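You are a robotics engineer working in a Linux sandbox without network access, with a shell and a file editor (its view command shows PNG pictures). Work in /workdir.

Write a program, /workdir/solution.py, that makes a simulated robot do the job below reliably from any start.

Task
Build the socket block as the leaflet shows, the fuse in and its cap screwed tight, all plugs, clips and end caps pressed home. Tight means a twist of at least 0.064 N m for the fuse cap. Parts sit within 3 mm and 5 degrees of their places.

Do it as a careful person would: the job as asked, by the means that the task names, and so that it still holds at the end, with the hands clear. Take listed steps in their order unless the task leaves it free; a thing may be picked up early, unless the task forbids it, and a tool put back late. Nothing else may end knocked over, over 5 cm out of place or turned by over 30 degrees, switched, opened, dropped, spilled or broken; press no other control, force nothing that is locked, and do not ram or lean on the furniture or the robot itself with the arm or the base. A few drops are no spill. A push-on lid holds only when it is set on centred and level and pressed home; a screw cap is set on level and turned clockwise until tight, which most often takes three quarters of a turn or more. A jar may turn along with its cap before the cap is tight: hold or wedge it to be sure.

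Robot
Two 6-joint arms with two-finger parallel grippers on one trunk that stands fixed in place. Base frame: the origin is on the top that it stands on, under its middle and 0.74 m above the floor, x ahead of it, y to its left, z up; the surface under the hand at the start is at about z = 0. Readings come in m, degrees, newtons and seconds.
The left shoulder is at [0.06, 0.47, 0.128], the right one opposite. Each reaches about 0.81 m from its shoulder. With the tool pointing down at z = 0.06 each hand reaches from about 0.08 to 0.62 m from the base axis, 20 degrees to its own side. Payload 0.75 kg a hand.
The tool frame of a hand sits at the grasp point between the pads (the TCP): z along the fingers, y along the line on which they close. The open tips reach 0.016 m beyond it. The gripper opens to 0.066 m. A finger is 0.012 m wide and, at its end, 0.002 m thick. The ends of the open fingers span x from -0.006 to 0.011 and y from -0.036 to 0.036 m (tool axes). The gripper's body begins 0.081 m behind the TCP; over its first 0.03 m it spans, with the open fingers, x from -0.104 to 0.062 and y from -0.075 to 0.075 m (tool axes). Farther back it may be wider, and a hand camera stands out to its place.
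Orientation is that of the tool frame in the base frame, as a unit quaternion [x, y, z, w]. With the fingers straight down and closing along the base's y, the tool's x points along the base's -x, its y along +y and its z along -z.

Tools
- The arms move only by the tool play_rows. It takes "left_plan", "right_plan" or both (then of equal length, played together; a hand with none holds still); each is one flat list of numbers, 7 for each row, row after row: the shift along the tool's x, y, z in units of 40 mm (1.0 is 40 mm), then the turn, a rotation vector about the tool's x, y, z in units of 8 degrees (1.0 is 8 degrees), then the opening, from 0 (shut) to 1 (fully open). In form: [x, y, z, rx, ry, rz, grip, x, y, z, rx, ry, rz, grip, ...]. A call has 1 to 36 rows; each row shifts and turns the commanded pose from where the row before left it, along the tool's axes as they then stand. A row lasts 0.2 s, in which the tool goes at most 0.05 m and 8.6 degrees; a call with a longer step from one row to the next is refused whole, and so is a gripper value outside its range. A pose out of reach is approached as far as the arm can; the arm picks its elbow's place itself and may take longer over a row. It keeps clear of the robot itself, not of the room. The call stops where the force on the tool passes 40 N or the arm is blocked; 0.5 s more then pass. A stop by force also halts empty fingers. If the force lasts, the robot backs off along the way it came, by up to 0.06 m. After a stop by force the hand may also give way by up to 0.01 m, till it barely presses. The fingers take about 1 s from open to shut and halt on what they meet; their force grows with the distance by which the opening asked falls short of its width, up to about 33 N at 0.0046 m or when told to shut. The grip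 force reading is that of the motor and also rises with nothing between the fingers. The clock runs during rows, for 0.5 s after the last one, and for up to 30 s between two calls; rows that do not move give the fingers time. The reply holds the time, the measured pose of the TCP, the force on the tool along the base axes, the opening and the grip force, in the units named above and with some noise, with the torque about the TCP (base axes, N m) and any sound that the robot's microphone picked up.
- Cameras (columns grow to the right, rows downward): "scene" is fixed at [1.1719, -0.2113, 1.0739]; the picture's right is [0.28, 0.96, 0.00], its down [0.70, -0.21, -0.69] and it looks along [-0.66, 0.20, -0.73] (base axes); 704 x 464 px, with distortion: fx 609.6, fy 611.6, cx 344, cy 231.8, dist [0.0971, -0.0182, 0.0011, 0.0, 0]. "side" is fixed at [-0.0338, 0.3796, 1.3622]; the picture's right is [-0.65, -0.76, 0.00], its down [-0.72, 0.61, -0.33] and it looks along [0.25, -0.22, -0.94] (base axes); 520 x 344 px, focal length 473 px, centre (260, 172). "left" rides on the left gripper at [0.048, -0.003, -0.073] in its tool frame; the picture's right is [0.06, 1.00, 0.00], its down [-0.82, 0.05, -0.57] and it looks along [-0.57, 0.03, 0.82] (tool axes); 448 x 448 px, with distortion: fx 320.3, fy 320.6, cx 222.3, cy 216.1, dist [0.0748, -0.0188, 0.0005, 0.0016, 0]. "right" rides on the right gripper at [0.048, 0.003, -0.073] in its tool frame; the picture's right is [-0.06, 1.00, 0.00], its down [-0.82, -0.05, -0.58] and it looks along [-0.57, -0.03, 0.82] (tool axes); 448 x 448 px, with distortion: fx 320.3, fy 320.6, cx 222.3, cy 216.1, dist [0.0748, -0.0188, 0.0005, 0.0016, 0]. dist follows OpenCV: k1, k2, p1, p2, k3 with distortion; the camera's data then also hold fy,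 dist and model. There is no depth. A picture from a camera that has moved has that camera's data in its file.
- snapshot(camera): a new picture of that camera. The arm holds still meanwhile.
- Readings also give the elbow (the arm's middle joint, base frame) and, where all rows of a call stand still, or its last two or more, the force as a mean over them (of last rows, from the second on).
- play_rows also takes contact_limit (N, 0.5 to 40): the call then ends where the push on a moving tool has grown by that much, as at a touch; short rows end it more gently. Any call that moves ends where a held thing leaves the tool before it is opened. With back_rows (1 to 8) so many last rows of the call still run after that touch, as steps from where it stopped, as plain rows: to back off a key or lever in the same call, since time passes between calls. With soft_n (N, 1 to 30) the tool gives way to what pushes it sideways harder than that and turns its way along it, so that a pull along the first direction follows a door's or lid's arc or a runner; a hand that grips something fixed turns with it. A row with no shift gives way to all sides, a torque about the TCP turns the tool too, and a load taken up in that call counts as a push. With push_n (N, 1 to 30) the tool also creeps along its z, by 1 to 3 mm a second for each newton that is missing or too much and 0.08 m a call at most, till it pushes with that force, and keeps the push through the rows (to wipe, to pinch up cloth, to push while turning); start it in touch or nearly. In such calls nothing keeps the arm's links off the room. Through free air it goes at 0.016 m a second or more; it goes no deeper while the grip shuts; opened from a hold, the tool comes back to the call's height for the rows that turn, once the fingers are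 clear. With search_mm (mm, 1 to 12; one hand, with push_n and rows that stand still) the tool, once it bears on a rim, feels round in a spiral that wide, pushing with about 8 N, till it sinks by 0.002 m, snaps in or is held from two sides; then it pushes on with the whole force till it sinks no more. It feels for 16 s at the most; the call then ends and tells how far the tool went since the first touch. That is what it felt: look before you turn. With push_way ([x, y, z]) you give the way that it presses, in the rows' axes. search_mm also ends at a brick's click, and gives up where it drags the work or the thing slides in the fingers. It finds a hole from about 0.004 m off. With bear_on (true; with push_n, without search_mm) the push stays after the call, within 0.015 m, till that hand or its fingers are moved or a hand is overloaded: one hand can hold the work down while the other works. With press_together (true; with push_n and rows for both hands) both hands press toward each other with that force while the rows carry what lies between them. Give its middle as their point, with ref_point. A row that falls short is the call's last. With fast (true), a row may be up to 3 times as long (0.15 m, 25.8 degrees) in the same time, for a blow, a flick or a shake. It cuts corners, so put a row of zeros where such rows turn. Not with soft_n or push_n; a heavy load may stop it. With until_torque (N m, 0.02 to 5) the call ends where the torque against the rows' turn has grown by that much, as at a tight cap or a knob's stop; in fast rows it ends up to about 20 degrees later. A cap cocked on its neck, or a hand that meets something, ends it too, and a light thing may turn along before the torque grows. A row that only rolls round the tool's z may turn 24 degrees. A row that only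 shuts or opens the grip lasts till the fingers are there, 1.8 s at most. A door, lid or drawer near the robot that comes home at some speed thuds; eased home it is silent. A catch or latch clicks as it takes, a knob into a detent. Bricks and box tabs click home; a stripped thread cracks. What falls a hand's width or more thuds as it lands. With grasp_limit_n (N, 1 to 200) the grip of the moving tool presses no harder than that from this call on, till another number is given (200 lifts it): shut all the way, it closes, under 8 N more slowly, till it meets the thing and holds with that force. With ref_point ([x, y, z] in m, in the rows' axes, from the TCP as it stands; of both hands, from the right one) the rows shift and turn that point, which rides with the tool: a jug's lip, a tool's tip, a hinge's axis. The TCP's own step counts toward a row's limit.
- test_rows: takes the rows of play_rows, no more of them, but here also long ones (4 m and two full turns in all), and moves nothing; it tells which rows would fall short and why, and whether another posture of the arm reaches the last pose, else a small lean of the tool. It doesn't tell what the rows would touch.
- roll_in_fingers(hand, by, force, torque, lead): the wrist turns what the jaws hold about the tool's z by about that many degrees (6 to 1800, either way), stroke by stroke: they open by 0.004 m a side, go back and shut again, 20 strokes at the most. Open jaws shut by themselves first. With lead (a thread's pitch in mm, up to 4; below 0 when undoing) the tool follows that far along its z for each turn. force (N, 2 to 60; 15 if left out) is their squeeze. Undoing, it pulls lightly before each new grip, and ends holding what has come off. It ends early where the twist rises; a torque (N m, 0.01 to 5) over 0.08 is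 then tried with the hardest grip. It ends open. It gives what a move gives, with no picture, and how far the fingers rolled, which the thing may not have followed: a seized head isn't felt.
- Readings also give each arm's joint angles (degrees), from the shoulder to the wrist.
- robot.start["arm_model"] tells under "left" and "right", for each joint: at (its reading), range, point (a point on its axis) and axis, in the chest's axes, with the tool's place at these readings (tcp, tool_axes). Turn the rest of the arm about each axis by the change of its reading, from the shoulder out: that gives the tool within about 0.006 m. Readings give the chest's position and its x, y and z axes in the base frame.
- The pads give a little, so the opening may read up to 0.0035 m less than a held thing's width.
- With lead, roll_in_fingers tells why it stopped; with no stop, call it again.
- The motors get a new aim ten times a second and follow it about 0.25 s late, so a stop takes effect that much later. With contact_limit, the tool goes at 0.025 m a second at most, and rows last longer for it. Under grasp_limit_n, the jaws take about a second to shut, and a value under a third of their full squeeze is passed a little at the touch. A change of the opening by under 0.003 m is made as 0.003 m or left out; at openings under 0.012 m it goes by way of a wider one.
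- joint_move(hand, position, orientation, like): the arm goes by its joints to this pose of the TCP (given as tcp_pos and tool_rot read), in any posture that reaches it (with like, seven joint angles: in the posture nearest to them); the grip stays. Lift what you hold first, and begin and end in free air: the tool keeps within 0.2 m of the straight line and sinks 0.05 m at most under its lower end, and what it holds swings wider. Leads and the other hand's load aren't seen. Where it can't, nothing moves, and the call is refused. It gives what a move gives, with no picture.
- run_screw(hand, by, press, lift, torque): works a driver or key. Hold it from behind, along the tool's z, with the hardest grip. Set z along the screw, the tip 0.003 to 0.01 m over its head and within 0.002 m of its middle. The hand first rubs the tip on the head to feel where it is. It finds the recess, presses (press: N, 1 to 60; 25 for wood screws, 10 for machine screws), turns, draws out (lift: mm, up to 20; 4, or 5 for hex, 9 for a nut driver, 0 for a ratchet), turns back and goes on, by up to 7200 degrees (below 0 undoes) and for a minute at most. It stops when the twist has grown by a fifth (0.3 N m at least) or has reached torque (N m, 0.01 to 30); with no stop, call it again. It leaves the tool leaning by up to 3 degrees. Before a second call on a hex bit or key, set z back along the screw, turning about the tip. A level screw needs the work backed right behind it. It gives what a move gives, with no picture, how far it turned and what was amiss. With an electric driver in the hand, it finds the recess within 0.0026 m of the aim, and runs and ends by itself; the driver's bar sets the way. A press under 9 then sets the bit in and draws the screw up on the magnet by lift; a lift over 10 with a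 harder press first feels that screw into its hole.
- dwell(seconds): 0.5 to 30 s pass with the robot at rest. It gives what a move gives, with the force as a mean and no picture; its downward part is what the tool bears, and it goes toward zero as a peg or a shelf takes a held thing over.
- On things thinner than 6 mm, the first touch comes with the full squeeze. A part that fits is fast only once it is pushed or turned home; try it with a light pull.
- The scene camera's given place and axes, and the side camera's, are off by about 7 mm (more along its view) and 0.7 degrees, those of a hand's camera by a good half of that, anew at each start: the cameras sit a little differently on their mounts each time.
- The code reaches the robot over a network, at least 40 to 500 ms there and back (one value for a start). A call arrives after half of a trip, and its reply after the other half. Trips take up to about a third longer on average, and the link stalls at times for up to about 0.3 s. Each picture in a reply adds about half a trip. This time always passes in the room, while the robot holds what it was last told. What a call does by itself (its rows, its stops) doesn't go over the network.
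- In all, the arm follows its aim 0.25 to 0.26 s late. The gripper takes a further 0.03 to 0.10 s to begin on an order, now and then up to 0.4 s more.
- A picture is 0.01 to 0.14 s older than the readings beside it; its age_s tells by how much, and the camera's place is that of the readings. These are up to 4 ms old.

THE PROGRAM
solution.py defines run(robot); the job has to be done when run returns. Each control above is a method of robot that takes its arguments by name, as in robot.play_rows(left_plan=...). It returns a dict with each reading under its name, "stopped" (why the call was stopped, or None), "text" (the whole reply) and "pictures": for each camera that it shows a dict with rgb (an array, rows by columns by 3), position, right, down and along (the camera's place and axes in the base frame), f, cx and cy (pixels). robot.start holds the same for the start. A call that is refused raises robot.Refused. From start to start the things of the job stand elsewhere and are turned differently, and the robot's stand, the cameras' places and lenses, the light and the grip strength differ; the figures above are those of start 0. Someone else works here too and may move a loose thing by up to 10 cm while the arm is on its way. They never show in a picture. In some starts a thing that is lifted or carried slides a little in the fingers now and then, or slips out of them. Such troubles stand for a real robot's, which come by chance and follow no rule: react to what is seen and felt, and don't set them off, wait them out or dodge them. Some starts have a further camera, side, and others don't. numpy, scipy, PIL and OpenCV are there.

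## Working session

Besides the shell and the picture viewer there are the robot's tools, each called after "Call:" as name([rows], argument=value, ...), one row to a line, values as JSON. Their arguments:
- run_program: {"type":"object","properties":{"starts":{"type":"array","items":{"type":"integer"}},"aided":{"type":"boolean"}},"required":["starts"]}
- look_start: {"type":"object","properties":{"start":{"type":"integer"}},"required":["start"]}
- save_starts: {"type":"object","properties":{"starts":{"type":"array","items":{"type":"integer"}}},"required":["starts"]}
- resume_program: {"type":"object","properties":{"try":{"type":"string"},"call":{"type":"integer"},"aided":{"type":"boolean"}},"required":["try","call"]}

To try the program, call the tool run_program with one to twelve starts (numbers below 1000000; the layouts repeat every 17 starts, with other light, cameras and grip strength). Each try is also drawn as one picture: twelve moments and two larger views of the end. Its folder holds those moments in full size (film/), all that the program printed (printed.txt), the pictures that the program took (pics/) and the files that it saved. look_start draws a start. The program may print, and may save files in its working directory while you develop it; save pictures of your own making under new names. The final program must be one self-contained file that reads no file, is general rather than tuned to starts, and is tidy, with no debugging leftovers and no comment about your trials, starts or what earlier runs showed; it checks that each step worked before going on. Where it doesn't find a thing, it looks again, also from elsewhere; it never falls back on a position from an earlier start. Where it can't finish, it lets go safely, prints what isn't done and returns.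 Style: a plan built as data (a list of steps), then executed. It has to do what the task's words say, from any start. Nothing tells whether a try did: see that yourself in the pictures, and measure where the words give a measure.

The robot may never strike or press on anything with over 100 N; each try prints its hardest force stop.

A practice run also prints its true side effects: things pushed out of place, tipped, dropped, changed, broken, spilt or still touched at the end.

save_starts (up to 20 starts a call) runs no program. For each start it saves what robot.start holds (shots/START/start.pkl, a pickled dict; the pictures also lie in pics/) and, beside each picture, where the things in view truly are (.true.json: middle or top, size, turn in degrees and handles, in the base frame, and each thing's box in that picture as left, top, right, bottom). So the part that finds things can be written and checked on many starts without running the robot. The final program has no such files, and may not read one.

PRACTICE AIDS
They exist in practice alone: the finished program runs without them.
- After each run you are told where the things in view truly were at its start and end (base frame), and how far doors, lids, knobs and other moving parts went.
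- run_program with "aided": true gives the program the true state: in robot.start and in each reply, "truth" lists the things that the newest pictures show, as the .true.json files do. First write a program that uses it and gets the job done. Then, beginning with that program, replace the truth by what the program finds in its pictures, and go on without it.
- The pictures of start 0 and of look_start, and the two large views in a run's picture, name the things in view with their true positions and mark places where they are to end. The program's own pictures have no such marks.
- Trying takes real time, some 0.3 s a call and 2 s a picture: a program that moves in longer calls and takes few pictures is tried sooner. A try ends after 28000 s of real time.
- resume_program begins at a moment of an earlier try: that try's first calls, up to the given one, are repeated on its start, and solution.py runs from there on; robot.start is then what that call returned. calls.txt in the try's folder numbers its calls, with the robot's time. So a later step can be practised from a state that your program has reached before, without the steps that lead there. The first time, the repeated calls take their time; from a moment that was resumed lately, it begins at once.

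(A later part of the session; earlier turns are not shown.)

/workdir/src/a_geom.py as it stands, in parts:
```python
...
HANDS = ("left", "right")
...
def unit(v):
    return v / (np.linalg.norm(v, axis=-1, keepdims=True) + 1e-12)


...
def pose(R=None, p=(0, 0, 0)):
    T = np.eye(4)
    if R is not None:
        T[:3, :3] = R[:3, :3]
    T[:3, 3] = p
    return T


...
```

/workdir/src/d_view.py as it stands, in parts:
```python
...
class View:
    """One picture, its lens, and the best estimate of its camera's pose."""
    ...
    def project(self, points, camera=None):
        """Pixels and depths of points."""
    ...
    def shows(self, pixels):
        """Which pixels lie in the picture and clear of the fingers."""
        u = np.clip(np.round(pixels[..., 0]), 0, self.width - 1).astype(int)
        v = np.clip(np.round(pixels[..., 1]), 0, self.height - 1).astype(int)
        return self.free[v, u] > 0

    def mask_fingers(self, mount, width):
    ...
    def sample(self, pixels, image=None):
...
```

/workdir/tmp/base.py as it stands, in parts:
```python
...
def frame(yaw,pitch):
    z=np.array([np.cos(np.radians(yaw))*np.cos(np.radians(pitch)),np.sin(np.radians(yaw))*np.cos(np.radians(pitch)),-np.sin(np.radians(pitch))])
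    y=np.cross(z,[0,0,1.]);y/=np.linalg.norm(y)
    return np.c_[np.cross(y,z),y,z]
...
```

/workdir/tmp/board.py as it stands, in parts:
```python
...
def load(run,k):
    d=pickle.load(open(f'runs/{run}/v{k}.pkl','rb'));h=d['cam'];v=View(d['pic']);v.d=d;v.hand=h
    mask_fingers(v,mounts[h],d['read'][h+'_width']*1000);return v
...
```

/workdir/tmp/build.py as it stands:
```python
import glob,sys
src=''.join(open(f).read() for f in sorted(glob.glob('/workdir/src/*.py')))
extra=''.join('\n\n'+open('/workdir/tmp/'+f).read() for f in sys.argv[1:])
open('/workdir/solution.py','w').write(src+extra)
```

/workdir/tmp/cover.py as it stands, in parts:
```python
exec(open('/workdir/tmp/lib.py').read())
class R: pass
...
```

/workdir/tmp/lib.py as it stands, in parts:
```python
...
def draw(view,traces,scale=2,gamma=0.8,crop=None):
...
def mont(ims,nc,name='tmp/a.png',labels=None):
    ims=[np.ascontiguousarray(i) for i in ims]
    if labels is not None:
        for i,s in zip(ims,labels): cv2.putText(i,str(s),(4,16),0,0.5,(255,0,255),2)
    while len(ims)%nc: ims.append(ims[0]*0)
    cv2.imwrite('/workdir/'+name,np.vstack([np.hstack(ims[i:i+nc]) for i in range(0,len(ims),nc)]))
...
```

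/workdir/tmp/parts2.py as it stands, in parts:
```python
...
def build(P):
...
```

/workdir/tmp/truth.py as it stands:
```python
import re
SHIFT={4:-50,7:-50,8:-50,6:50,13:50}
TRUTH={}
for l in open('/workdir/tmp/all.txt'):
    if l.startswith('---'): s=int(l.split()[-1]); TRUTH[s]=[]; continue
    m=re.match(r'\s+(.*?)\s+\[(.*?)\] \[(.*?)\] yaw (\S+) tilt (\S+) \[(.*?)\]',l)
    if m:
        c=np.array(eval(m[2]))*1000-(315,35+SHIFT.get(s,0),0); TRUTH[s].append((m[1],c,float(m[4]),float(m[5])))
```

View /workdir/tmp/a.png

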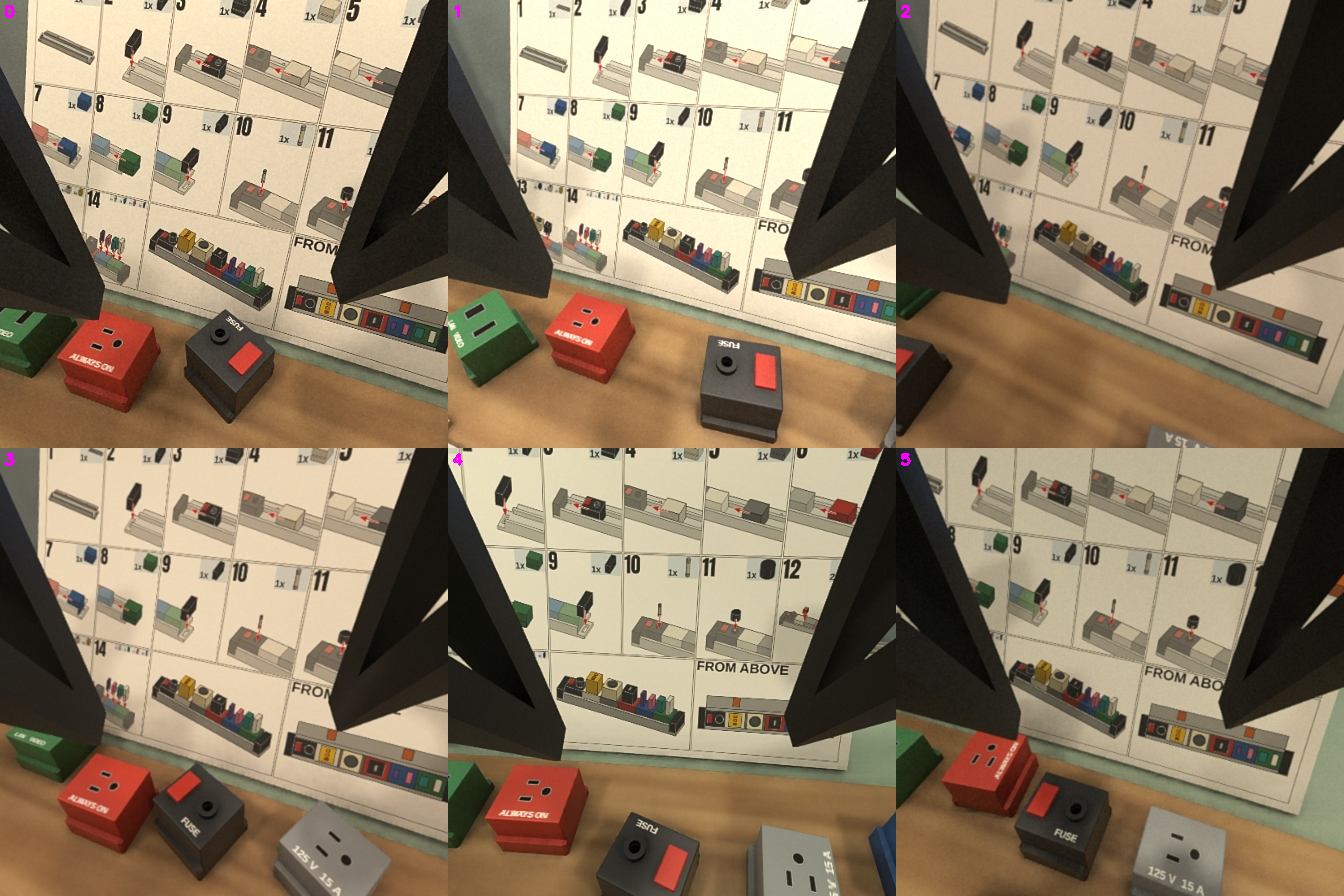

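Call:
run_program(starts=[6,7,8,9,10,11,12,13,14,15,16], aided=true)

```text
start 6: the program ran to its end; ended at 119 s after 51 calls; force stops 0; side effects: none; picture: runs/011_start6/film.png
truly, at the start (base frame, m): switch module middle [0.47, 0.045, 0.033], turned -90.0 degrees; white outlet module middle [0.506, 0.401, 0.03], turned 8.0 degrees; grey outlet module middle [0.497, -0.039, 0.03], turned -173.0 degrees; red outlet module middle [0.47, 0.125, 0.03], turned -90.0 degrees; charger module middle [0.483, -0.149, 0.03], turned -45.0 degrees; data module middle [0.439, 0.213, 0.03], turned -173.0 degrees; fuse middle [0.375, -0.29, 0.028], turned -90.0 degrees; end cap middle [0.178, 0.35, 0.009], turned 19.0 degrees; end cap middle [0.476, 0.327, 0.019], turned -167.0 degrees; fuse cap middle [0.489, -0.217, 0.02], turned -50.0 degrees; cord clip middle [0.215, -0.281, 0.019], turned 77.0 degrees; cord clip middle [0.305, -0.362, 0.011], turned -91.0 degrees; outlet tester middle [0.297, 0.466, 0.026], turned -177.0 degrees; plug timer middle [0.433, 0.523, 0.026], turned -119.0 degrees; phone charger middle [0.383, 0.439, 0.025], turned 176.0 degrees; memory stick middle [0.24, -0.215, 0.042], turned 0.0 degrees
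truly, at the end (base frame, m): switch module middle [0.47, 0.045, 0.033], turned -90.0 degrees; white outlet module middle [0.506, 0.401, 0.03], turned 8.0 degrees; grey outlet module middle [0.497, -0.039, 0.03], turned -173.0 degrees; red outlet module middle [0.47, 0.125, 0.03], turned -90.0 degrees; charger module middle [0.483, -0.149, 0.03], turned -45.0 degrees; data module middle [0.439, 0.213, 0.03], turned -173.0 degrees; fuse middle [0.375, -0.29, 0.028], turned -90.0 degrees; end cap middle [0.178, 0.35, 0.009], turned 19.0 degrees; end cap middle [0.476, 0.327, 0.019], turned -167.0 degrees; fuse cap middle [0.489, -0.217, 0.02], turned -50.0 degrees; cord clip middle [0.215, -0.281, 0.019], turned 77.0 degrees; cord clip middle [0.305, -0.362, 0.011], turned -91.0 degrees; outlet tester middle [0.297, 0.466, 0.026], turned -177.0 degrees; plug timer middle [0.433, 0.523, 0.026], turned -119.0 degrees; phone charger middle [0.383, 0.439, 0.025], turned 176.0 degrees; memory stick middle [0.24, -0.215, 0.042], turned 0.0 degrees

start 7: the program ran to its end; ended at 127 s after 51 calls; force stops 0; side effects: none; picture: runs/011_start7/film.png
truly, at the start (base frame, m): switch module middle [0.449, -0.059, 0.033], turned -33.0 degrees; white outlet module middle [0.47, 0.185, 0.03], turned -90.0 degrees; grey outlet module middle [0.438, -0.17, 0.03], turned 39.0 degrees; red outlet module middle [0.492, 0.021, 0.03], turned -7.0 degrees; charger module middle [0.371, -0.259, 0.03], turned -21.0 degrees; data module middle [0.489, 0.105, 0.03], turned 54.0 degrees; fuse middle [0.375, -0.39, 0.028], turned -90.0 degrees; end cap middle [0.259, 0.25, 0.033], turned -90.0 degrees; end cap middle [0.307, 0.228, 0.019], turned 176.0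 degrees; fuse cap middle [0.549, -0.374, 0.01], turned 87.0 degrees; cord clip middle [0.23, -0.355, 0.019], turned 101.0 degrees; cord clip middle [0.364, -0.428, 0.019], turned -76.0 degrees; outlet tester middle [0.148, 0.266, 0.016], turned -20.0 degrees; plug timer middle [0.475, 0.262, 0.03], turned 57.0 degrees; phone charger middle [0.441, 0.418, 0.019], turned 174.0 degrees; memory stick middle [0.24, -0.315, 0.042], turned 0.0 degrees
truly, at the end (base frame, m): switch module middle [0.449, -0.059, 0.033], turned -33.0 degrees; white outlet module middle [0.47, 0.185, 0.03], turned -90.0 degrees; grey outlet module middle [0.438, -0.17, 0.03], turned 39.0 degrees; red outlet module middle [0.492, 0.021, 0.03], turned -7.0 degrees; charger module middle [0.371, -0.259, 0.03], turned -21.0 degrees; data module middle [0.489, 0.105, 0.03], turned 54.0 degrees; fuse middle [0.375, -0.39, 0.028], turned -90.0 degrees; end cap middle [0.259, 0.25, 0.033], turned -90.0 degrees; end cap middle [0.307, 0.228, 0.019], turned 176.0 degrees; fuse cap middle [0.549, -0.374, 0.01], turned 87.0 degrees; cord clip middle [0.23, -0.355, 0.019], turned 101.0 degrees; cord clip middle [0.364, -0.428, 0.019], turned -76.0 degrees; outlet tester middle [0.148, 0.266, 0.016], turned -20.0 degrees; plug timer middle [0.475, 0.262, 0.03], turned 57.0 degrees; phone charger middle [0.441, 0.418, 0.019], turned 174.0 degrees; memory stick middle [0.24, -0.315, 0.042], turned 0.0 degrees

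start 8: the program ran to its end; ended at 116 s after 51 calls; force stops 0; side effects: none; picture: runs/011_start8/film.png
truly, at the start (base frame, m): switch module middle [0.47, -0.055, 0.033], turned -90.0 degrees; white outlet module middle [0.338, 0.393, 0.03], turned 86.0 degrees; grey outlet module middle [0.47, -0.135, 0.03], turned -90.0 degrees; red outlet module middle [0.47, 0.025, 0.03], turned -90.0 degrees; charger module middle [0.427, -0.216, 0.03], turned 179.0 degrees; data module middle [0.47, 0.105, 0.03], turned -90.0 degrees; fuse middle [0.375, -0.39, 0.028], turned -90.0 degrees; end cap middle [0.177, 0.244, 0.014], turned -180.0 degrees; end cap middle [0.37, 0.21, 0.019], turned -95.0 degrees; fuse cap middle [0.44, -0.413, 0.02], turned 165.0 degrees; cord clip middle [0.205, -0.403, 0.019], turned 178.0 degrees; cord clip middle [0.341, -0.363, 0.019], turned -124.0 degrees; outlet tester middle [0.196, 0.349, 0.024], turned -140.0 degrees; plug timer middle [0.391, 0.466, 0.029], turned 103.0 degrees; phone charger middle [0.539, 0.286, 0.022], turned 136.0 degrees; memory stick middle [0.24, -0.315, 0.042], turned 0.0 degrees
truly, at the end (base frame, m): switch module middle [0.47, -0.055, 0.033], turned -90.0 degrees; white outlet module middle [0.338, 0.393, 0.03], turned 86.0 degrees; grey outlet module middle [0.47, -0.135, 0.03], turned -90.0 degrees; red outlet module middle [0.47, 0.025, 0.03], turned -90.0 degrees; charger module middle [0.427, -0.216, 0.03], turned 179.0 degrees; data module middle [0.47, 0.105, 0.03], turned -90.0 degrees; fuse middle [0.375, -0.39, 0.028], turned -90.0 degrees; end cap middle [0.177, 0.244, 0.014], turned -180.0 degrees; end cap middle [0.37, 0.21, 0.019], turned -95.0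 degrees; fuse cap middle [0.44, -0.413, 0.02], turned 165.0 degrees; cord clip middle [0.205, -0.403, 0.019], turned 178.0 degrees; cord clip middle [0.341, -0.363, 0.019], turned -124.0 degrees; outlet tester middle [0.196, 0.349, 0.024], turned -140.0 degrees; plug timer middle [0.391, 0.466, 0.029], turned 103.0 degrees; phone charger middle [0.539, 0.286, 0.022], turned 136.0 degrees; memory stick middle [0.24, -0.315, 0.042], turned 0.0 degrees

start 9: the program ran to its end; ended at 133 s after 51 calls; force stops 0; side effects: none; picture: runs/011_start9/film.png
truly, at the start (base frame, m): switch module middle [0.45, 0.002, 0.033], turned -151.0 degrees; white outlet module middle [0.448, 0.47, 0.027], turned 145.0 degrees; grey outlet module middle [0.47, -0.085, 0.03], turned -90.0 degrees; red outlet module middle [0.47, 0.075, 0.03], turned -90.0 degrees; charger module middle [0.467, -0.229, 0.03], turned -153.0 degrees; data module middle [0.425, 0.175, 0.03], turned 144.0 degrees; fuse middle [0.375, -0.34, 0.028], turned -90.0 degrees; end cap middle [0.241, 0.331, 0.022], turned 94.0 degrees; end cap middle [0.428, 0.269, 0.019], turned -174.0 degrees; fuse cap middle [0.471, -0.309, 0.02], turned -66.0 degrees; cord clip middle [0.188, -0.354, 0.011], turned -160.0 degrees; cord clip middle [0.305, -0.396, 0.015], turned -80.0 degrees; outlet tester middle [0.15, 0.3, 0.016], turned -91.0 degrees; plug timer middle [0.382, 0.348, 0.03], turned -3.0 degrees; phone charger middle [0.527, 0.382, 0.025], turned -150.0 degrees; memory stick middle [0.24, -0.265, 0.042], turned 0.0 degrees
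truly, at the end (base frame, m): switch module middle [0.45, 0.002, 0.033], turned -151.0 degrees; white outlet module middle [0.448, 0.47, 0.027], turned 145.0 degrees; grey outlet module middle [0.47, -0.085, 0.03], turned -90.0 degrees; red outlet module middle [0.47, 0.075, 0.03], turned -90.0 degrees; charger module middle [0.467, -0.229, 0.03], turned -153.0 degrees; data module middle [0.425, 0.175, 0.03], turned 144.0 degrees; fuse middle [0.375, -0.34, 0.028], turned -90.0 degrees; end cap middle [0.241, 0.331, 0.022], turned 94.0 degrees; end cap middle [0.428, 0.269, 0.019], turned -174.0 degrees; fuse cap middle [0.471, -0.309, 0.02], turned -66.0 degrees; cord clip middle [0.188, -0.354, 0.011], turned -160.0 degrees; cord clip middle [0.305, -0.396, 0.015], turned -80.0 degrees; outlet tester middle [0.15, 0.3, 0.016], turned -91.0 degrees; plug timer middle [0.382, 0.348, 0.03], turned -3.0 degrees; phone charger middle [0.527, 0.382, 0.025], turned -150.0 degrees; memory stick middle [0.24, -0.265, 0.042], turned 0.0 degrees

start 10: the program ran to its end; ended at 117 s after 51 calls; force stops 0; side effects: none; picture: runs/011_start10/film.png
truly, at the start (base frame, m): switch module middle [0.45, -0.018, 0.033], turned 139.0 degrees; white outlet module middle [0.395, 0.466, 0.028], turned 45.0 degrees; grey outlet module middle [0.488, -0.095, 0.03], turned 172.0 degrees; red outlet module middle [0.47, 0.075, 0.03], turned -90.0 degrees; charger module middle [0.464, -0.225, 0.03], turned 157.0 degrees; data module middle [0.47, 0.155, 0.03], turned -90.0 degrees; fuse middle [0.375, -0.34, 0.028], turned -90.0 degrees; end cap middle [0.26, 0.3, 0.033], turned -90.0 degrees; end cap middle [0.352, 0.258, 0.019], turned 72.0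 degrees; fuse cap middle [0.446, -0.295, 0.02], turned 92.0 degrees; cord clip middle [0.174, -0.285, 0.009], turned -113.0 degrees; cord clip middle [0.321, -0.374, 0.019], turned -75.0 degrees; outlet tester middle [0.173, 0.308, 0.016], turned 93.0 degrees; plug timer middle [0.434, 0.28, 0.03], turned 75.0 degrees; phone charger middle [0.325, 0.484, 0.015], turned -75.0 degrees; memory stick middle [0.24, -0.265, 0.042], turned 0.0 degrees
truly, at the end (base frame, m): switch module middle [0.45, -0.018, 0.033], turned 139.0 degrees; white outlet module middle [0.395, 0.466, 0.028], turned 45.0 degrees; grey outlet module middle [0.488, -0.095, 0.03], turned 172.0 degrees; red outlet module middle [0.47, 0.075, 0.03], turned -90.0 degrees; charger module middle [0.464, -0.225, 0.03], turned 157.0 degrees; data module middle [0.47, 0.155, 0.03], turned -90.0 degrees; fuse middle [0.375, -0.34, 0.028], turned -90.0 degrees; end cap middle [0.26, 0.3, 0.033], turned -90.0 degrees; end cap middle [0.352, 0.258, 0.019], turned 72.0 degrees; fuse cap middle [0.446, -0.295, 0.02], turned 92.0 degrees; cord clip middle [0.174, -0.285, 0.009], turned -113.0 degrees; cord clip middle [0.321, -0.374, 0.019], turned -75.0 degrees; outlet tester middle [0.173, 0.308, 0.016], turned 93.0 degrees; plug timer middle [0.434, 0.28, 0.03], turned 75.0 degrees; phone charger middle [0.325, 0.484, 0.015], turned -75.0 degrees; memory stick middle [0.24, -0.265, 0.042], turned 0.0 degrees

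start 11: the program ran to its end; ended at 120 s after 51 calls; force stops 0; side effects: none; picture: runs/011_start11/film.png
truly, at the start (base frame, m): switch module middle [0.396, -0.2, 0.033], turned -1.0 degrees; white outlet module middle [0.469, 0.256, 0.03], turned 90.0 degrees; grey outlet module middle [0.443, -0.083, 0.03], turned -40.0 degrees; red outlet module middle [0.419, 0.065, 0.03], turned -90.0 degrees; charger module middle [0.493, -0.17, 0.03], turned -93.0 degrees; data module middle [0.47, 0.155, 0.03], turned -90.0 degrees; fuse middle [0.375, -0.34, 0.028], turned -90.0 degrees; end cap middle [0.248, 0.343, 0.019], turned 94.0 degrees; end cap middle [0.355, 0.3, 0.033], turned -90.0 degrees; fuse cap middle [0.492, -0.237, 0.02], turned -80.0 degrees; cord clip middle [0.242, -0.397, 0.009], turned 164.0 degrees; cord clip middle [0.333, -0.378, 0.019], turned -121.0 degrees; outlet tester middle [0.178, 0.36, 0.016], turned 10.0 degrees; plug timer middle [0.393, 0.426, 0.031], turned -168.0 degrees; phone charger middle [0.468, 0.406, 0.025], turned -169.0 degrees; memory stick middle [0.24, -0.265, 0.042], turned 0.0 degrees
truly, at the end (base frame, m): switch module middle [0.396, -0.2, 0.033], turned -1.0 degrees; white outlet module middle [0.469, 0.256, 0.03], turned 90.0 degrees; grey outlet module middle [0.443, -0.083, 0.03], turned -40.0 degrees; red outlet module middle [0.419, 0.065, 0.03], turned -90.0 degrees; charger module middle [0.493, -0.17, 0.03], turned -93.0 degrees; data module middle [0.47, 0.155, 0.03], turned -90.0 degrees; fuse middle [0.375, -0.34, 0.028], turned -90.0 degrees; end cap middle [0.248, 0.343, 0.019], turned 94.0 degrees; end cap middle [0.355, 0.3, 0.033], turned -90.0 degrees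; fuse cap middle [0.492, -0.237, 0.02], turned -80.0 degrees; cord clip middle [0.242, -0.397, 0.009], turned 164.0 degrees; cord clip middle [0.333, -0.378, 0.019], turned -121.0 degrees; outlet tester middle [0.178, 0.36, 0.016], turned 10.0 degrees; plug timer middle [0.393, 0.426, 0.031], turned -168.0 degrees; phone charger middle [0.468, 0.406, 0.025], turned -169.0 degrees; memory stick middle [0.24, -0.265, 0.042], turned 0.0 degrees

start 12: the program ran to its end; ended at 119 s after 51 calls; force stops 0; side effects: none; picture: runs/011_start12/film.png
truly, at the start (base frame, m): switch module middle [0.491, 0.004, 0.033], turned 96.0 degrees; white outlet module middle [0.411, 0.33, 0.03], turned -118.0 degrees; grey outlet module middle [0.422, -0.07, 0.03], turned 164.0 degrees; red outlet module middle [0.47, 0.075, 0.03], turned -90.0 degrees; charger module middle [0.41, -0.206, 0.03], turned -50.0 degrees; data module middle [0.428, 0.202, 0.03], turned 173.0 degrees; fuse middle [0.375, -0.34, 0.028], turned -90.0 degrees; end cap middle [0.284, 0.332, 0.022], turned 75.0 degrees; end cap middle [0.524, 0.29, 0.019], turned 2.0 degrees; fuse cap middle [0.551, -0.275, 0.01], turned -99.0 degrees; cord clip middle [0.23, -0.394, 0.012], turned -90.0 degrees; cord clip middle [0.404, -0.312, 0.019], turned 129.0 degrees; outlet tester middle [0.188, 0.373, 0.019], turned -86.0 degrees; plug timer middle [0.343, 0.447, 0.03], turned 157.0 degrees; phone charger middle [0.417, 0.488, 0.017], turned 11.0 degrees; memory stick middle [0.24, -0.265, 0.042], turned 0.0 degrees
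truly, at the end (base frame, m): switch module middle [0.491, 0.004, 0.033], turned 96.0 degrees; white outlet module middle [0.411, 0.33, 0.03], turned -118.0 degrees; grey outlet module middle [0.422, -0.07, 0.03], turned 164.0 degrees; red outlet module middle [0.47, 0.075, 0.03], turned -90.0 degrees; charger module middle [0.41, -0.206, 0.03], turned -50.0 degrees; data module middle [0.428, 0.202, 0.03], turned 173.0 degrees; fuse middle [0.375, -0.34, 0.028], turned -90.0 degrees; end cap middle [0.284, 0.332, 0.022], turned 75.0 degrees; end cap middle [0.524, 0.29, 0.019], turned 2.0 degrees; fuse cap middle [0.551, -0.275, 0.01], turned -99.0 degrees; cord clip middle [0.23, -0.394, 0.012], turned -90.0 degrees; cord clip middle [0.404, -0.312, 0.019], turned 129.0 degrees; outlet tester middle [0.188, 0.373, 0.019], turned -86.0 degrees; plug timer middle [0.343, 0.447, 0.03], turned 157.0 degrees; phone charger middle [0.417, 0.488, 0.017], turned 11.0 degrees; memory stick middle [0.24, -0.265, 0.042], turned 0.0 degrees

start 13: the program ran to its end; ended at 120 s after 51 calls; force stops 0; side effects: none; picture: runs/011_start13/film.png
truly, at the start (base frame, m): switch module middle [0.45, 0.049, 0.033], turned 20.0 degrees; white outlet module middle [0.496, 0.31, 0.03], turned -85.0 degrees; grey outlet module middle [0.497, -0.031, 0.03], turned 13.0 degrees; red outlet module middle [0.47, 0.125, 0.03], turned -90.0 degrees; charger module middle [0.429, -0.119, 0.03], turned 22.0 degrees; data module middle [0.47, 0.205, 0.03], turned -90.0 degrees; fuse middle [0.375, -0.29, 0.028], turned -90.0 degrees; end cap middle [0.218, 0.342, 0.021], turned -180.0 degrees; end cap middle [0.386, 0.303, 0.019], turned -105.0 degrees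; fuse cap middle [0.474, -0.207, 0.02], turned 66.0 degrees; cord clip middle [0.278, -0.349, 0.009], turned -86.0 degrees; cord clip middle [0.346, -0.274, 0.019], turned 56.0 degrees; outlet tester middle [0.214, 0.408, 0.026], turned -10.0 degrees; plug timer middle [0.376, 0.392, 0.032], turned 7.0 degrees; phone charger middle [0.505, 0.393, 0.025], turned -166.0 degrees; memory stick middle [0.24, -0.215, 0.042], turned 0.0 degrees
truly, at the end (base frame, m): switch module middle [0.45, 0.049, 0.033], turned 20.0 degrees; white outlet module middle [0.496, 0.31, 0.03], turned -85.0 degrees; grey outlet module middle [0.497, -0.031, 0.03], turned 13.0 degrees; red outlet module middle [0.47, 0.125, 0.03], turned -90.0 degrees; charger module middle [0.429, -0.119, 0.03], turned 22.0 degrees; data module middle [0.47, 0.205, 0.03], turned -90.0 degrees; fuse middle [0.375, -0.29, 0.028], turned -90.0 degrees; end cap middle [0.218, 0.342, 0.021], turned -180.0 degrees; end cap middle [0.386, 0.303, 0.019], turned -105.0 degrees; fuse cap middle [0.474, -0.207, 0.02], turned 66.0 degrees; cord clip middle [0.278, -0.349, 0.009], turned -86.0 degrees; cord clip middle [0.346, -0.274, 0.019], turned 56.0 degrees; outlet tester middle [0.214, 0.408, 0.026], turned -10.0 degrees; plug timer middle [0.376, 0.392, 0.032], turned 7.0 degrees; phone charger middle [0.505, 0.393, 0.025], turned -166.0 degrees; memory stick middle [0.24, -0.215, 0.042], turned 0.0 degrees

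start 14: the program ran to its end; ended at 125 s after 51 calls; force stops 0; side effects: none; picture: runs/011_start14/film.png
truly, at the start (base frame, m): switch module middle [0.47, -0.005, 0.033], turned -90.0 degrees; white outlet module middle [0.494, 0.32, 0.03], turned -15.0 degrees; grey outlet module middle [0.45, -0.078, 0.03], turned -143.0 degrees; red outlet module middle [0.47, 0.075, 0.03], turned -90.0 degrees; charger module middle [0.47, -0.165, 0.03], turned -90.0 degrees; data module middle [0.47, 0.155, 0.03], turned -90.0 degrees; fuse middle [0.375, -0.34, 0.028], turned -90.0 degrees; end cap middle [0.225, 0.347, 0.019], turned -161.0 degrees; end cap middle [0.458, 0.233, 0.019], turned -136.0 degrees; fuse cap middle [0.501, -0.273, 0.02], turned -167.0 degrees; cord clip middle [0.19, -0.25, 0.009], turned -8.0 degrees; cord clip middle [0.339, -0.298, 0.019], turned -88.0 degrees; outlet tester middle [0.142, 0.304, 0.016], turned 145.0 degrees; plug timer middle [0.424, 0.334, 0.03], turned -147.0 degrees; phone charger middle [0.321, 0.478, 0.018], turned 10.0 degrees; memory stick middle [0.24, -0.265, 0.042], turned 0.0 degrees
truly, at the end (base frame, m): switch module middle [0.47, -0.005, 0.033], turned -90.0 degrees; white outlet module middle [0.494, 0.32, 0.03], turned -15.0 degrees; grey outlet module middle [0.45, -0.078, 0.03], turned -143.0 degrees; red outlet module middle [0.47, 0.075, 0.03], turned -90.0 degrees; charger module middle [0.47, -0.165, 0.03], turned -90.0 degrees; data module middle [0.47, 0.155, 0.03], turned -90.0 degrees; fuse middle [0.375, -0.34, 0.028], turned -90.0 degrees; end cap middle [0.225, 0.347, 0.019], turned -161.0 degrees; end cap middle [0.458, 0.233, 0.019], turned -136.0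 degrees; fuse cap middle [0.501, -0.273, 0.02], turned -167.0 degrees; cord clip middle [0.19, -0.25, 0.009], turned -8.0 degrees; cord clip middle [0.339, -0.298, 0.019], turned -88.0 degrees; outlet tester middle [0.142, 0.304, 0.016], turned 145.0 degrees; plug timer middle [0.424, 0.334, 0.03], turned -147.0 degrees; phone charger middle [0.321, 0.478, 0.018], turned 10.0 degrees; memory stick middle [0.24, -0.265, 0.042], turned 0.0 degrees

start 15: the program ran to its end; ended at 116 s after 51 calls; force stops 0; side effects: none; picture: runs/011_start15/film.png
truly, at the start (base frame, m): switch module middle [0.47, -0.005, 0.033], turned -90.0 degrees; white outlet module middle [0.462, 0.266, 0.03], turned 111.0 degrees; grey outlet module middle [0.393, -0.181, 0.03], turned -174.0 degrees; red outlet module middle [0.47, 0.075, 0.03], turned -90.0 degrees; charger module middle [0.454, -0.099, 0.03], turned 66.0 degrees; data module middle [0.465, 0.17, 0.03], turned 129.0 degrees; fuse middle [0.375, -0.34, 0.028], turned -90.0 degrees; end cap middle [0.214, 0.323, 0.019], turned -144.0 degrees; end cap middle [0.333, 0.247, 0.019], turned 68.0 degrees; fuse cap middle [0.508, -0.258, 0.02], turned 114.0 degrees; cord clip middle [0.272, -0.365, 0.019], turned 177.0 degrees; cord clip middle [0.435, -0.33, 0.019], turned -87.0 degrees; outlet tester middle [0.255, 0.39, 0.044], turned 0.0 degrees; plug timer middle [0.478, 0.421, 0.03], turned 114.0 degrees; phone charger middle [0.347, 0.347, 0.025], turned 102.0 degrees; memory stick middle [0.24, -0.265, 0.042], turned 0.0 degrees
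truly, at the end (base frame, m): switch module middle [0.47, -0.005, 0.033], turned -90.0 degrees; white outlet module middle [0.462, 0.266, 0.03], turned 111.0 degrees; grey outlet module middle [0.393, -0.181, 0.03], turned -174.0 degrees; red outlet module middle [0.47, 0.075, 0.03], turned -90.0 degrees; charger module middle [0.454, -0.099, 0.03], turned 66.0 degrees; data module middle [0.465, 0.17, 0.03], turned 129.0 degrees; fuse middle [0.375, -0.34, 0.028], turned -90.0 degrees; end cap middle [0.214, 0.323, 0.019], turned -144.0 degrees; end cap middle [0.333, 0.247, 0.019], turned 68.0 degrees; fuse cap middle [0.508, -0.258, 0.02], turned 114.0 degrees; cord clip middle [0.272, -0.365, 0.019], turned 177.0 degrees; cord clip middle [0.435, -0.33, 0.019], turned -87.0 degrees; outlet tester middle [0.255, 0.39, 0.044], turned 0.0 degrees; plug timer middle [0.478, 0.421, 0.03], turned 114.0 degrees; phone charger middle [0.347, 0.347, 0.025], turned 102.0 degrees; memory stick middle [0.24, -0.265, 0.042], turned 0.0 degrees

start 16: the program ran to its end; ended at 123 s after 51 calls; force stops 0; side effects: none; picture: runs/011_start16/film.png
truly, at the start (base frame, m): switch module middle [0.47, -0.005, 0.033], turned -90.0 degrees; white outlet module middle [0.43, 0.474, 0.026], turned 157.0 degrees; grey outlet module middle [0.47, -0.085, 0.03], turned -90.0 degrees; red outlet module middle [0.499, 0.187, 0.03], turned 4.0 degrees; charger module middle [0.472, -0.207, 0.03], turned -70.0 degrees; data module middle [0.421, 0.155, 0.03], turned 24.0 degrees; end cap middle [0.165, 0.303, 0.009], turned 16.0 degrees; end cap middle [0.532, 0.303, 0.017], turned 0.0 degrees; fuse cap middle [0.555, -0.261, 0.011], turned 92.0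 degrees; cord clip middle [0.171, -0.267, 0.009], turned 117.0 degrees; cord clip middle [0.317, -0.368, 0.019], turned -13.0 degrees; outlet tester middle [0.252, 0.346, 0.026], turned -91.0 degrees; plug timer middle [0.383, 0.393, 0.042], turned 91.0 degrees; phone charger middle [0.428, 0.326, 0.025], turned -55.0 degrees; memory stick middle [0.24, -0.265, 0.042], turned 0.0 degrees; card reader middle [0.295, -0.265, 0.039], turned 0.0 degrees
truly, at the end (base frame, m): switch module middle [0.47, -0.005, 0.033], turned -90.0 degrees; white outlet module middle [0.43, 0.474, 0.026], turned 157.0 degrees; grey outlet module middle [0.47, -0.085, 0.03], turned -90.0 degrees; red outlet module middle [0.499, 0.187, 0.03], turned 4.0 degrees; charger module middle [0.472, -0.207, 0.03], turned -70.0 degrees; data module middle [0.421, 0.155, 0.03], turned 24.0 degrees; fuse middle [0.375, -0.34, 0.028], turned -90.0 degrees; end cap middle [0.165, 0.303, 0.009], turned 16.0 degrees; end cap middle [0.532, 0.303, 0.017], turned 0.0 degrees; fuse cap middle [0.555, -0.261, 0.011], turned 92.0 degrees; cord clip middle [0.171, -0.267, 0.009], turned 117.0 degrees; cord clip middle [0.317, -0.368, 0.019], turned -13.0 degrees; outlet tester middle [0.252, 0.346, 0.026], turned -91.0 degrees; plug timer middle [0.383, 0.393, 0.042], turned 91.0 degrees; phone charger middle [0.428, 0.326, 0.025], turned -55.0 degrees; memory stick middle [0.24, -0.265, 0.042], turned 0.0 degrees
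```

```bash
cd /workdir
for s in 6 7 8 9 10 11 12 13 14 15 16; do echo $s $(grep -c True runs/011_start$s/log.txt) $(awk '{print $5}' runs/011_start$s/log.txt | sort -n | sed -n 2p); done; python3 - <<'E'
exec(open('tmp/lib.py').read())
ims=[]
for s in range(6,17):
    d=pickle.load(open(f'runs/011_start{s}/survey.pkl','rb')); ims.append(d['views'][-1]['pic']['rgb'][::-1,::-1,::-1][100:,:400])
mont(ims,4,labels=range(6,17))
E
```

```text
6 22 0.74
7 22 0.75
8 22 0.70
9 22 0.76
10 22 0.76
11 22 0.68
12 22 0.71
13 22 0.66
14 22 0.71
15 22 0.66
16 22 0.75
```

View /workdir/tmp/a.png

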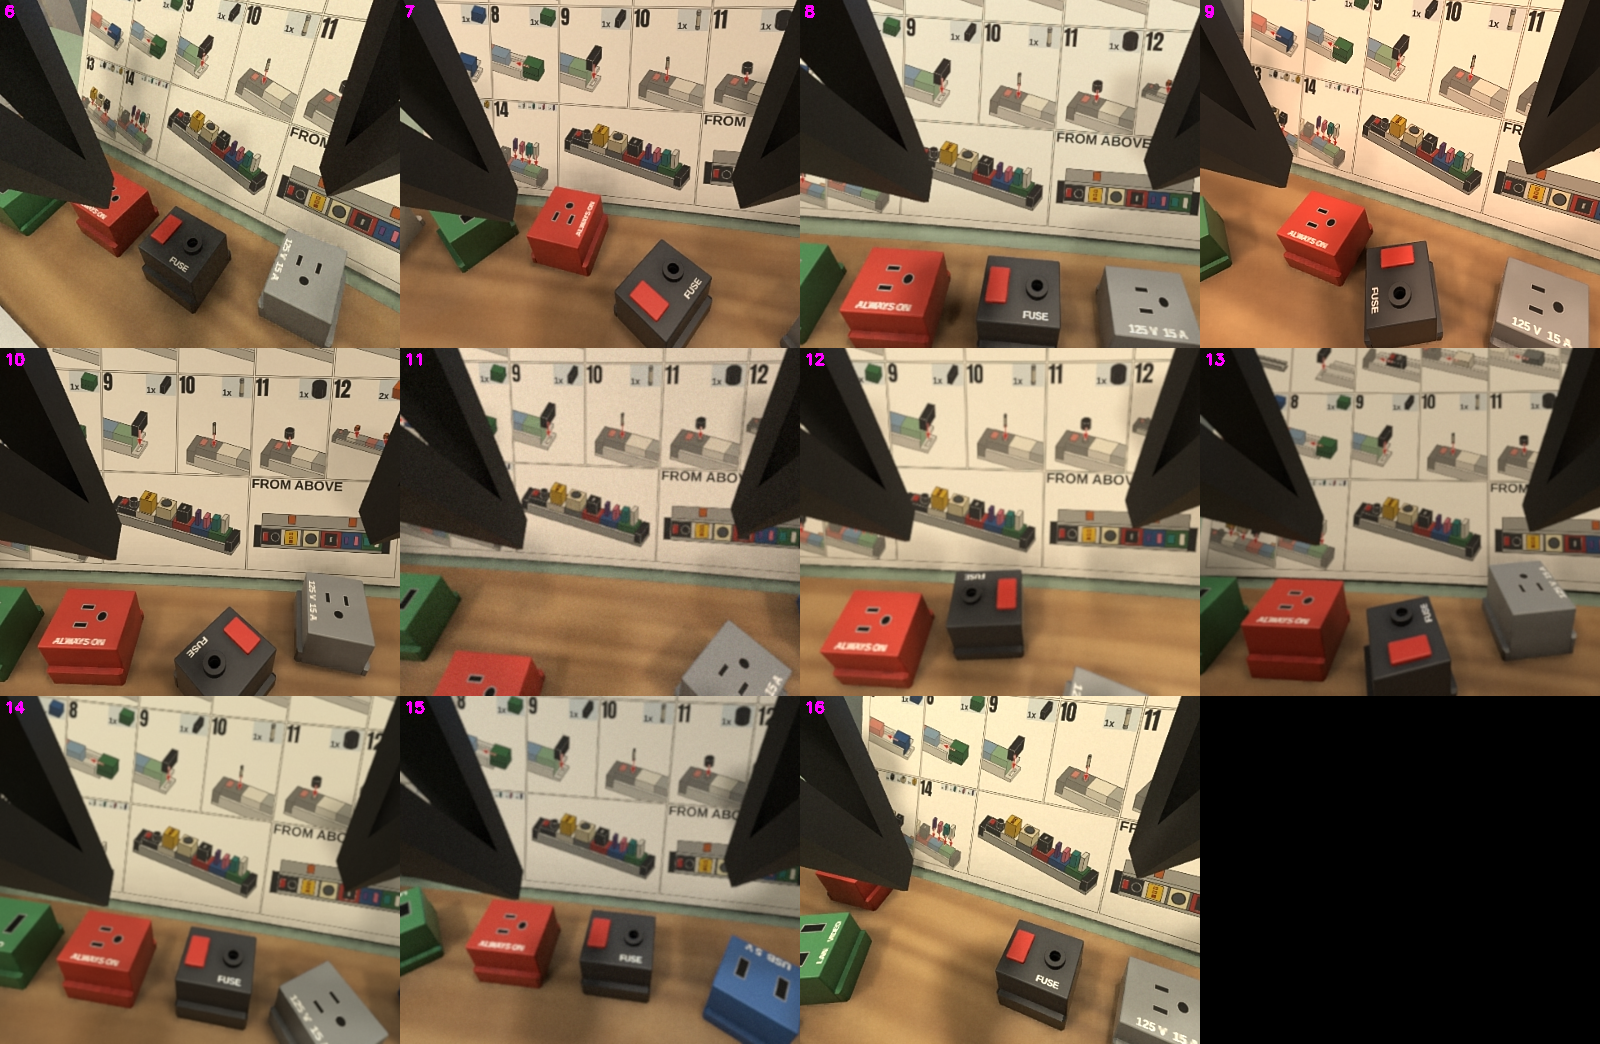

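```bash
cd /workdir; cat > tmp/data.py <<'E'
exec(open('/workdir/tmp/lib.py').read()); exec(open('/workdir/tmp/truth.py').read())
def survey(s):
    d=pickle.load(open(f'/workdir/runs/01{0 if s<6 else 1}_start{s}/survey.pkl','rb')); views=[]
    for x in d['views']:
        v=View(x['pic']); v.mask_fingers(d['mounts'][HANDS.index(x['hand'])],x['width']); v.pose=x['pose']; v.hand=x['hand']; views.append(v)
    return d,views
def ortho(views,xs,ys,z):
    G=np.stack(np.meshgrid(xs,ys,indexing='ij'),-1); G=np.concatenate([G,np.full(G.shape[:2]+(1,),z)],-1).astype(float)
    out=np.zeros(G.shape); best=np.zeros(G.shape[:2])
    for v in views:
        px,d=v.project(G); w=v.shows(px)*(d>50)*unit(v.pose[:3,3]-G)[...,2]; m=w>best; out[m]=v.sample(px)[m]; best=np.maximum(best,w)
    return np.ascontiguousarray(out.astype(np.uint8)[:,:,::-1])
E
python3 - <<'E'
exec(open('tmp/data.py').read())
ims=[]
for s in range(17):
    d,views=survey(s); ims.append(ortho(views[11:22],np.arange(270,-180,-1.),np.arange(-240,-540,-1.),15))
mont(ims,6,labels=range(17))
E
```

```text
(no output)
```

View /workdir/tmp/a.png

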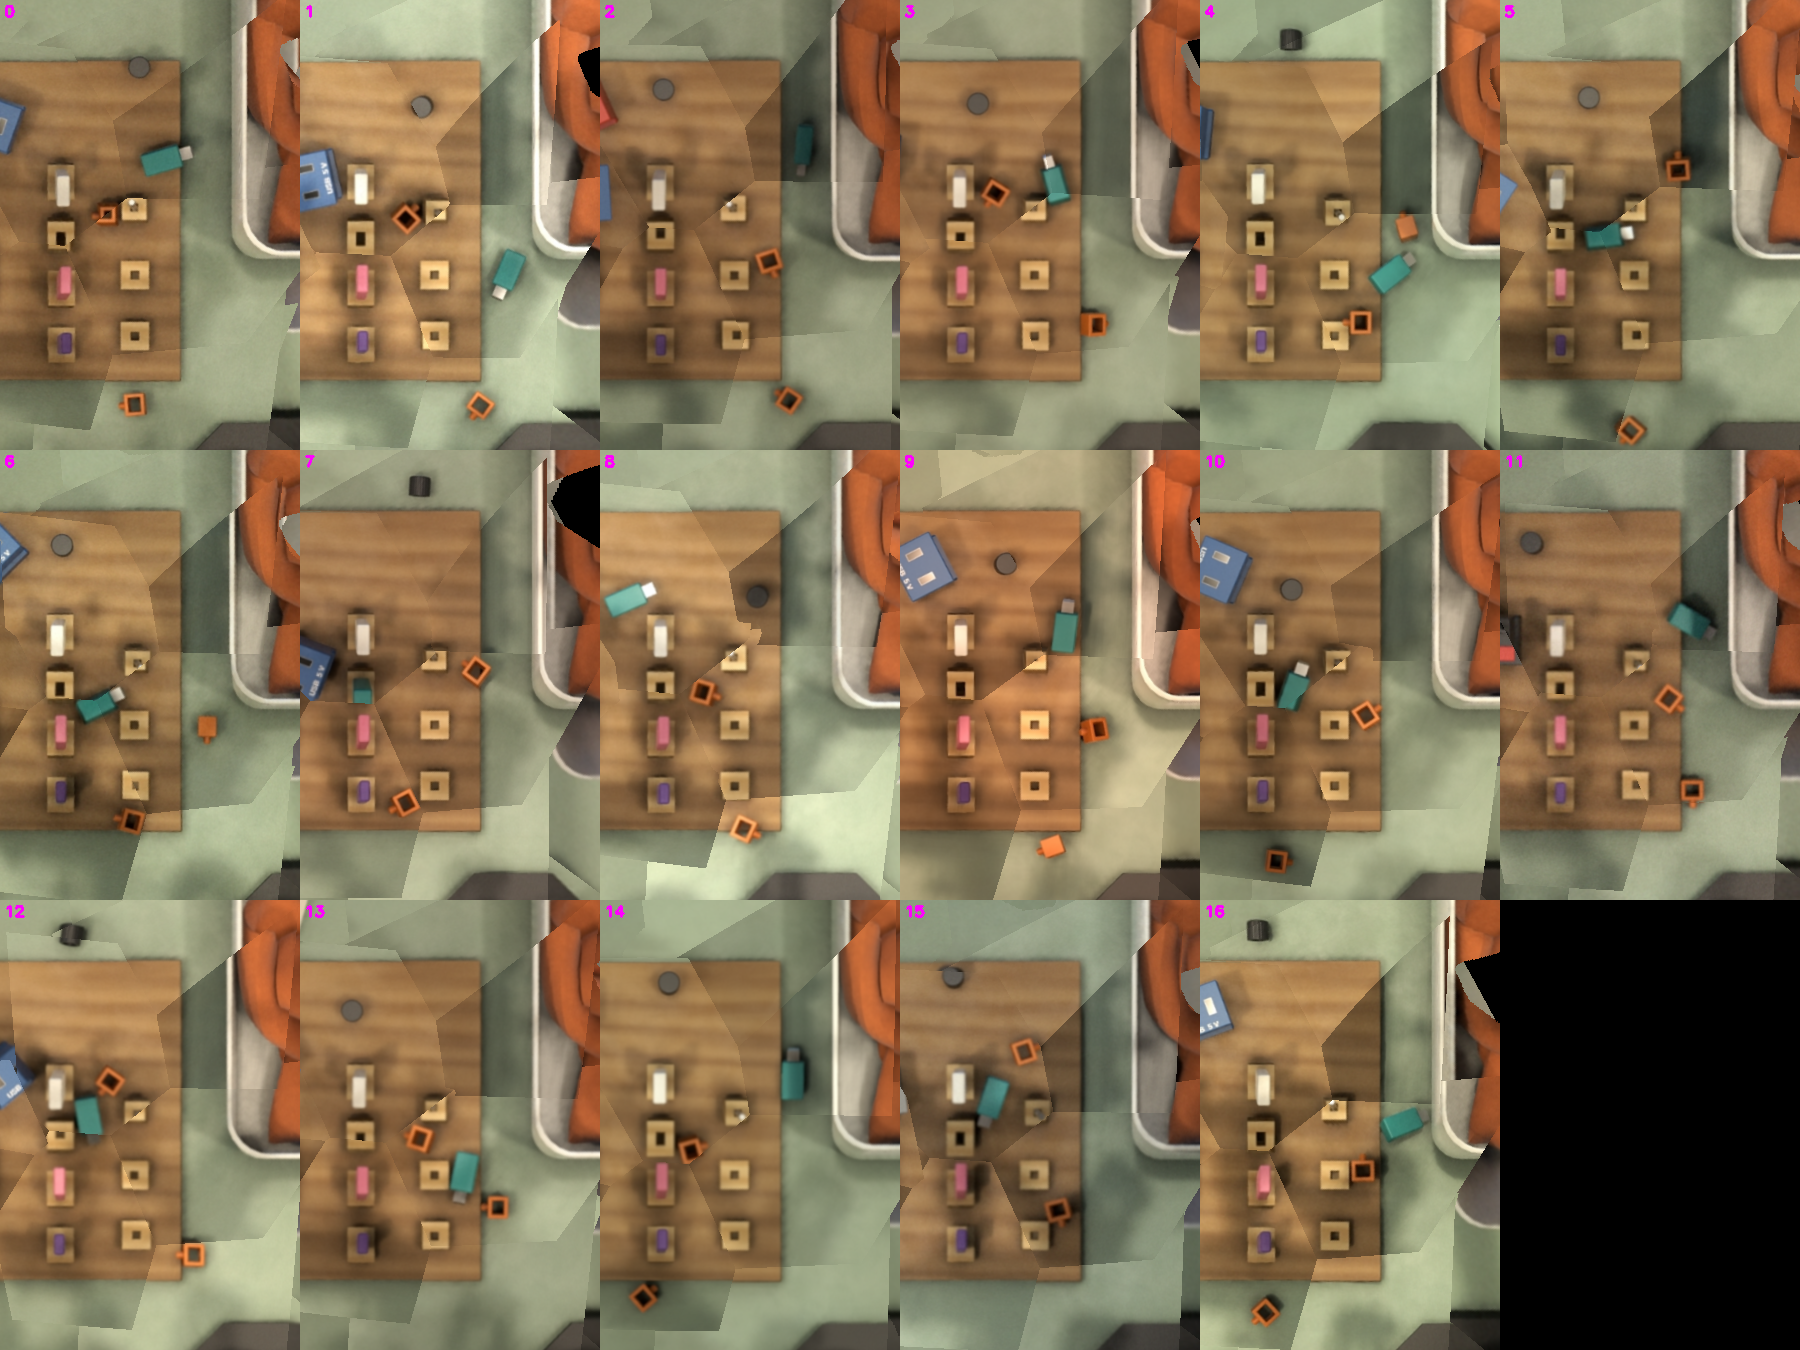

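```bash
cd /workdir; python3 - <<'E'
exec(open('tmp/data.py').read())
d,views=survey(0)
ims=[]
def box(v,im,pts,col):
    for a,b in zip(pts,np.roll(pts,-1,0)):
        px,dd=v.project(np.linspace(a,b,30)); px=px[(dd>30)&(abs(px-224).max(1)<400)]
        if len(px)>1: cv2.polylines(im,[np.round(px).astype(np.int32)],False,col,1)
for k in (11,12,13,14,17,18,20,21,1,5,7,22):
    v=views[k]; im=draw(v,[],1,1.0)
    for z,col in ((0,(0,255,0)),(130,(255,0,0))): box(v,im,np.array([(20,-475,z),(330,-475,z),(330,-700,z),(20,-700,z)],float),col)
    box(v,im,np.array([(220,-200,0),(220,200,0),(420,200,200),(420,-200,200)],float),(0,0,255))
    ims.append(im)
mont(ims,4,labels=(11,12,13,14,17,18,20,21,1,5,7,22))
E
```

```text
(no output)
```

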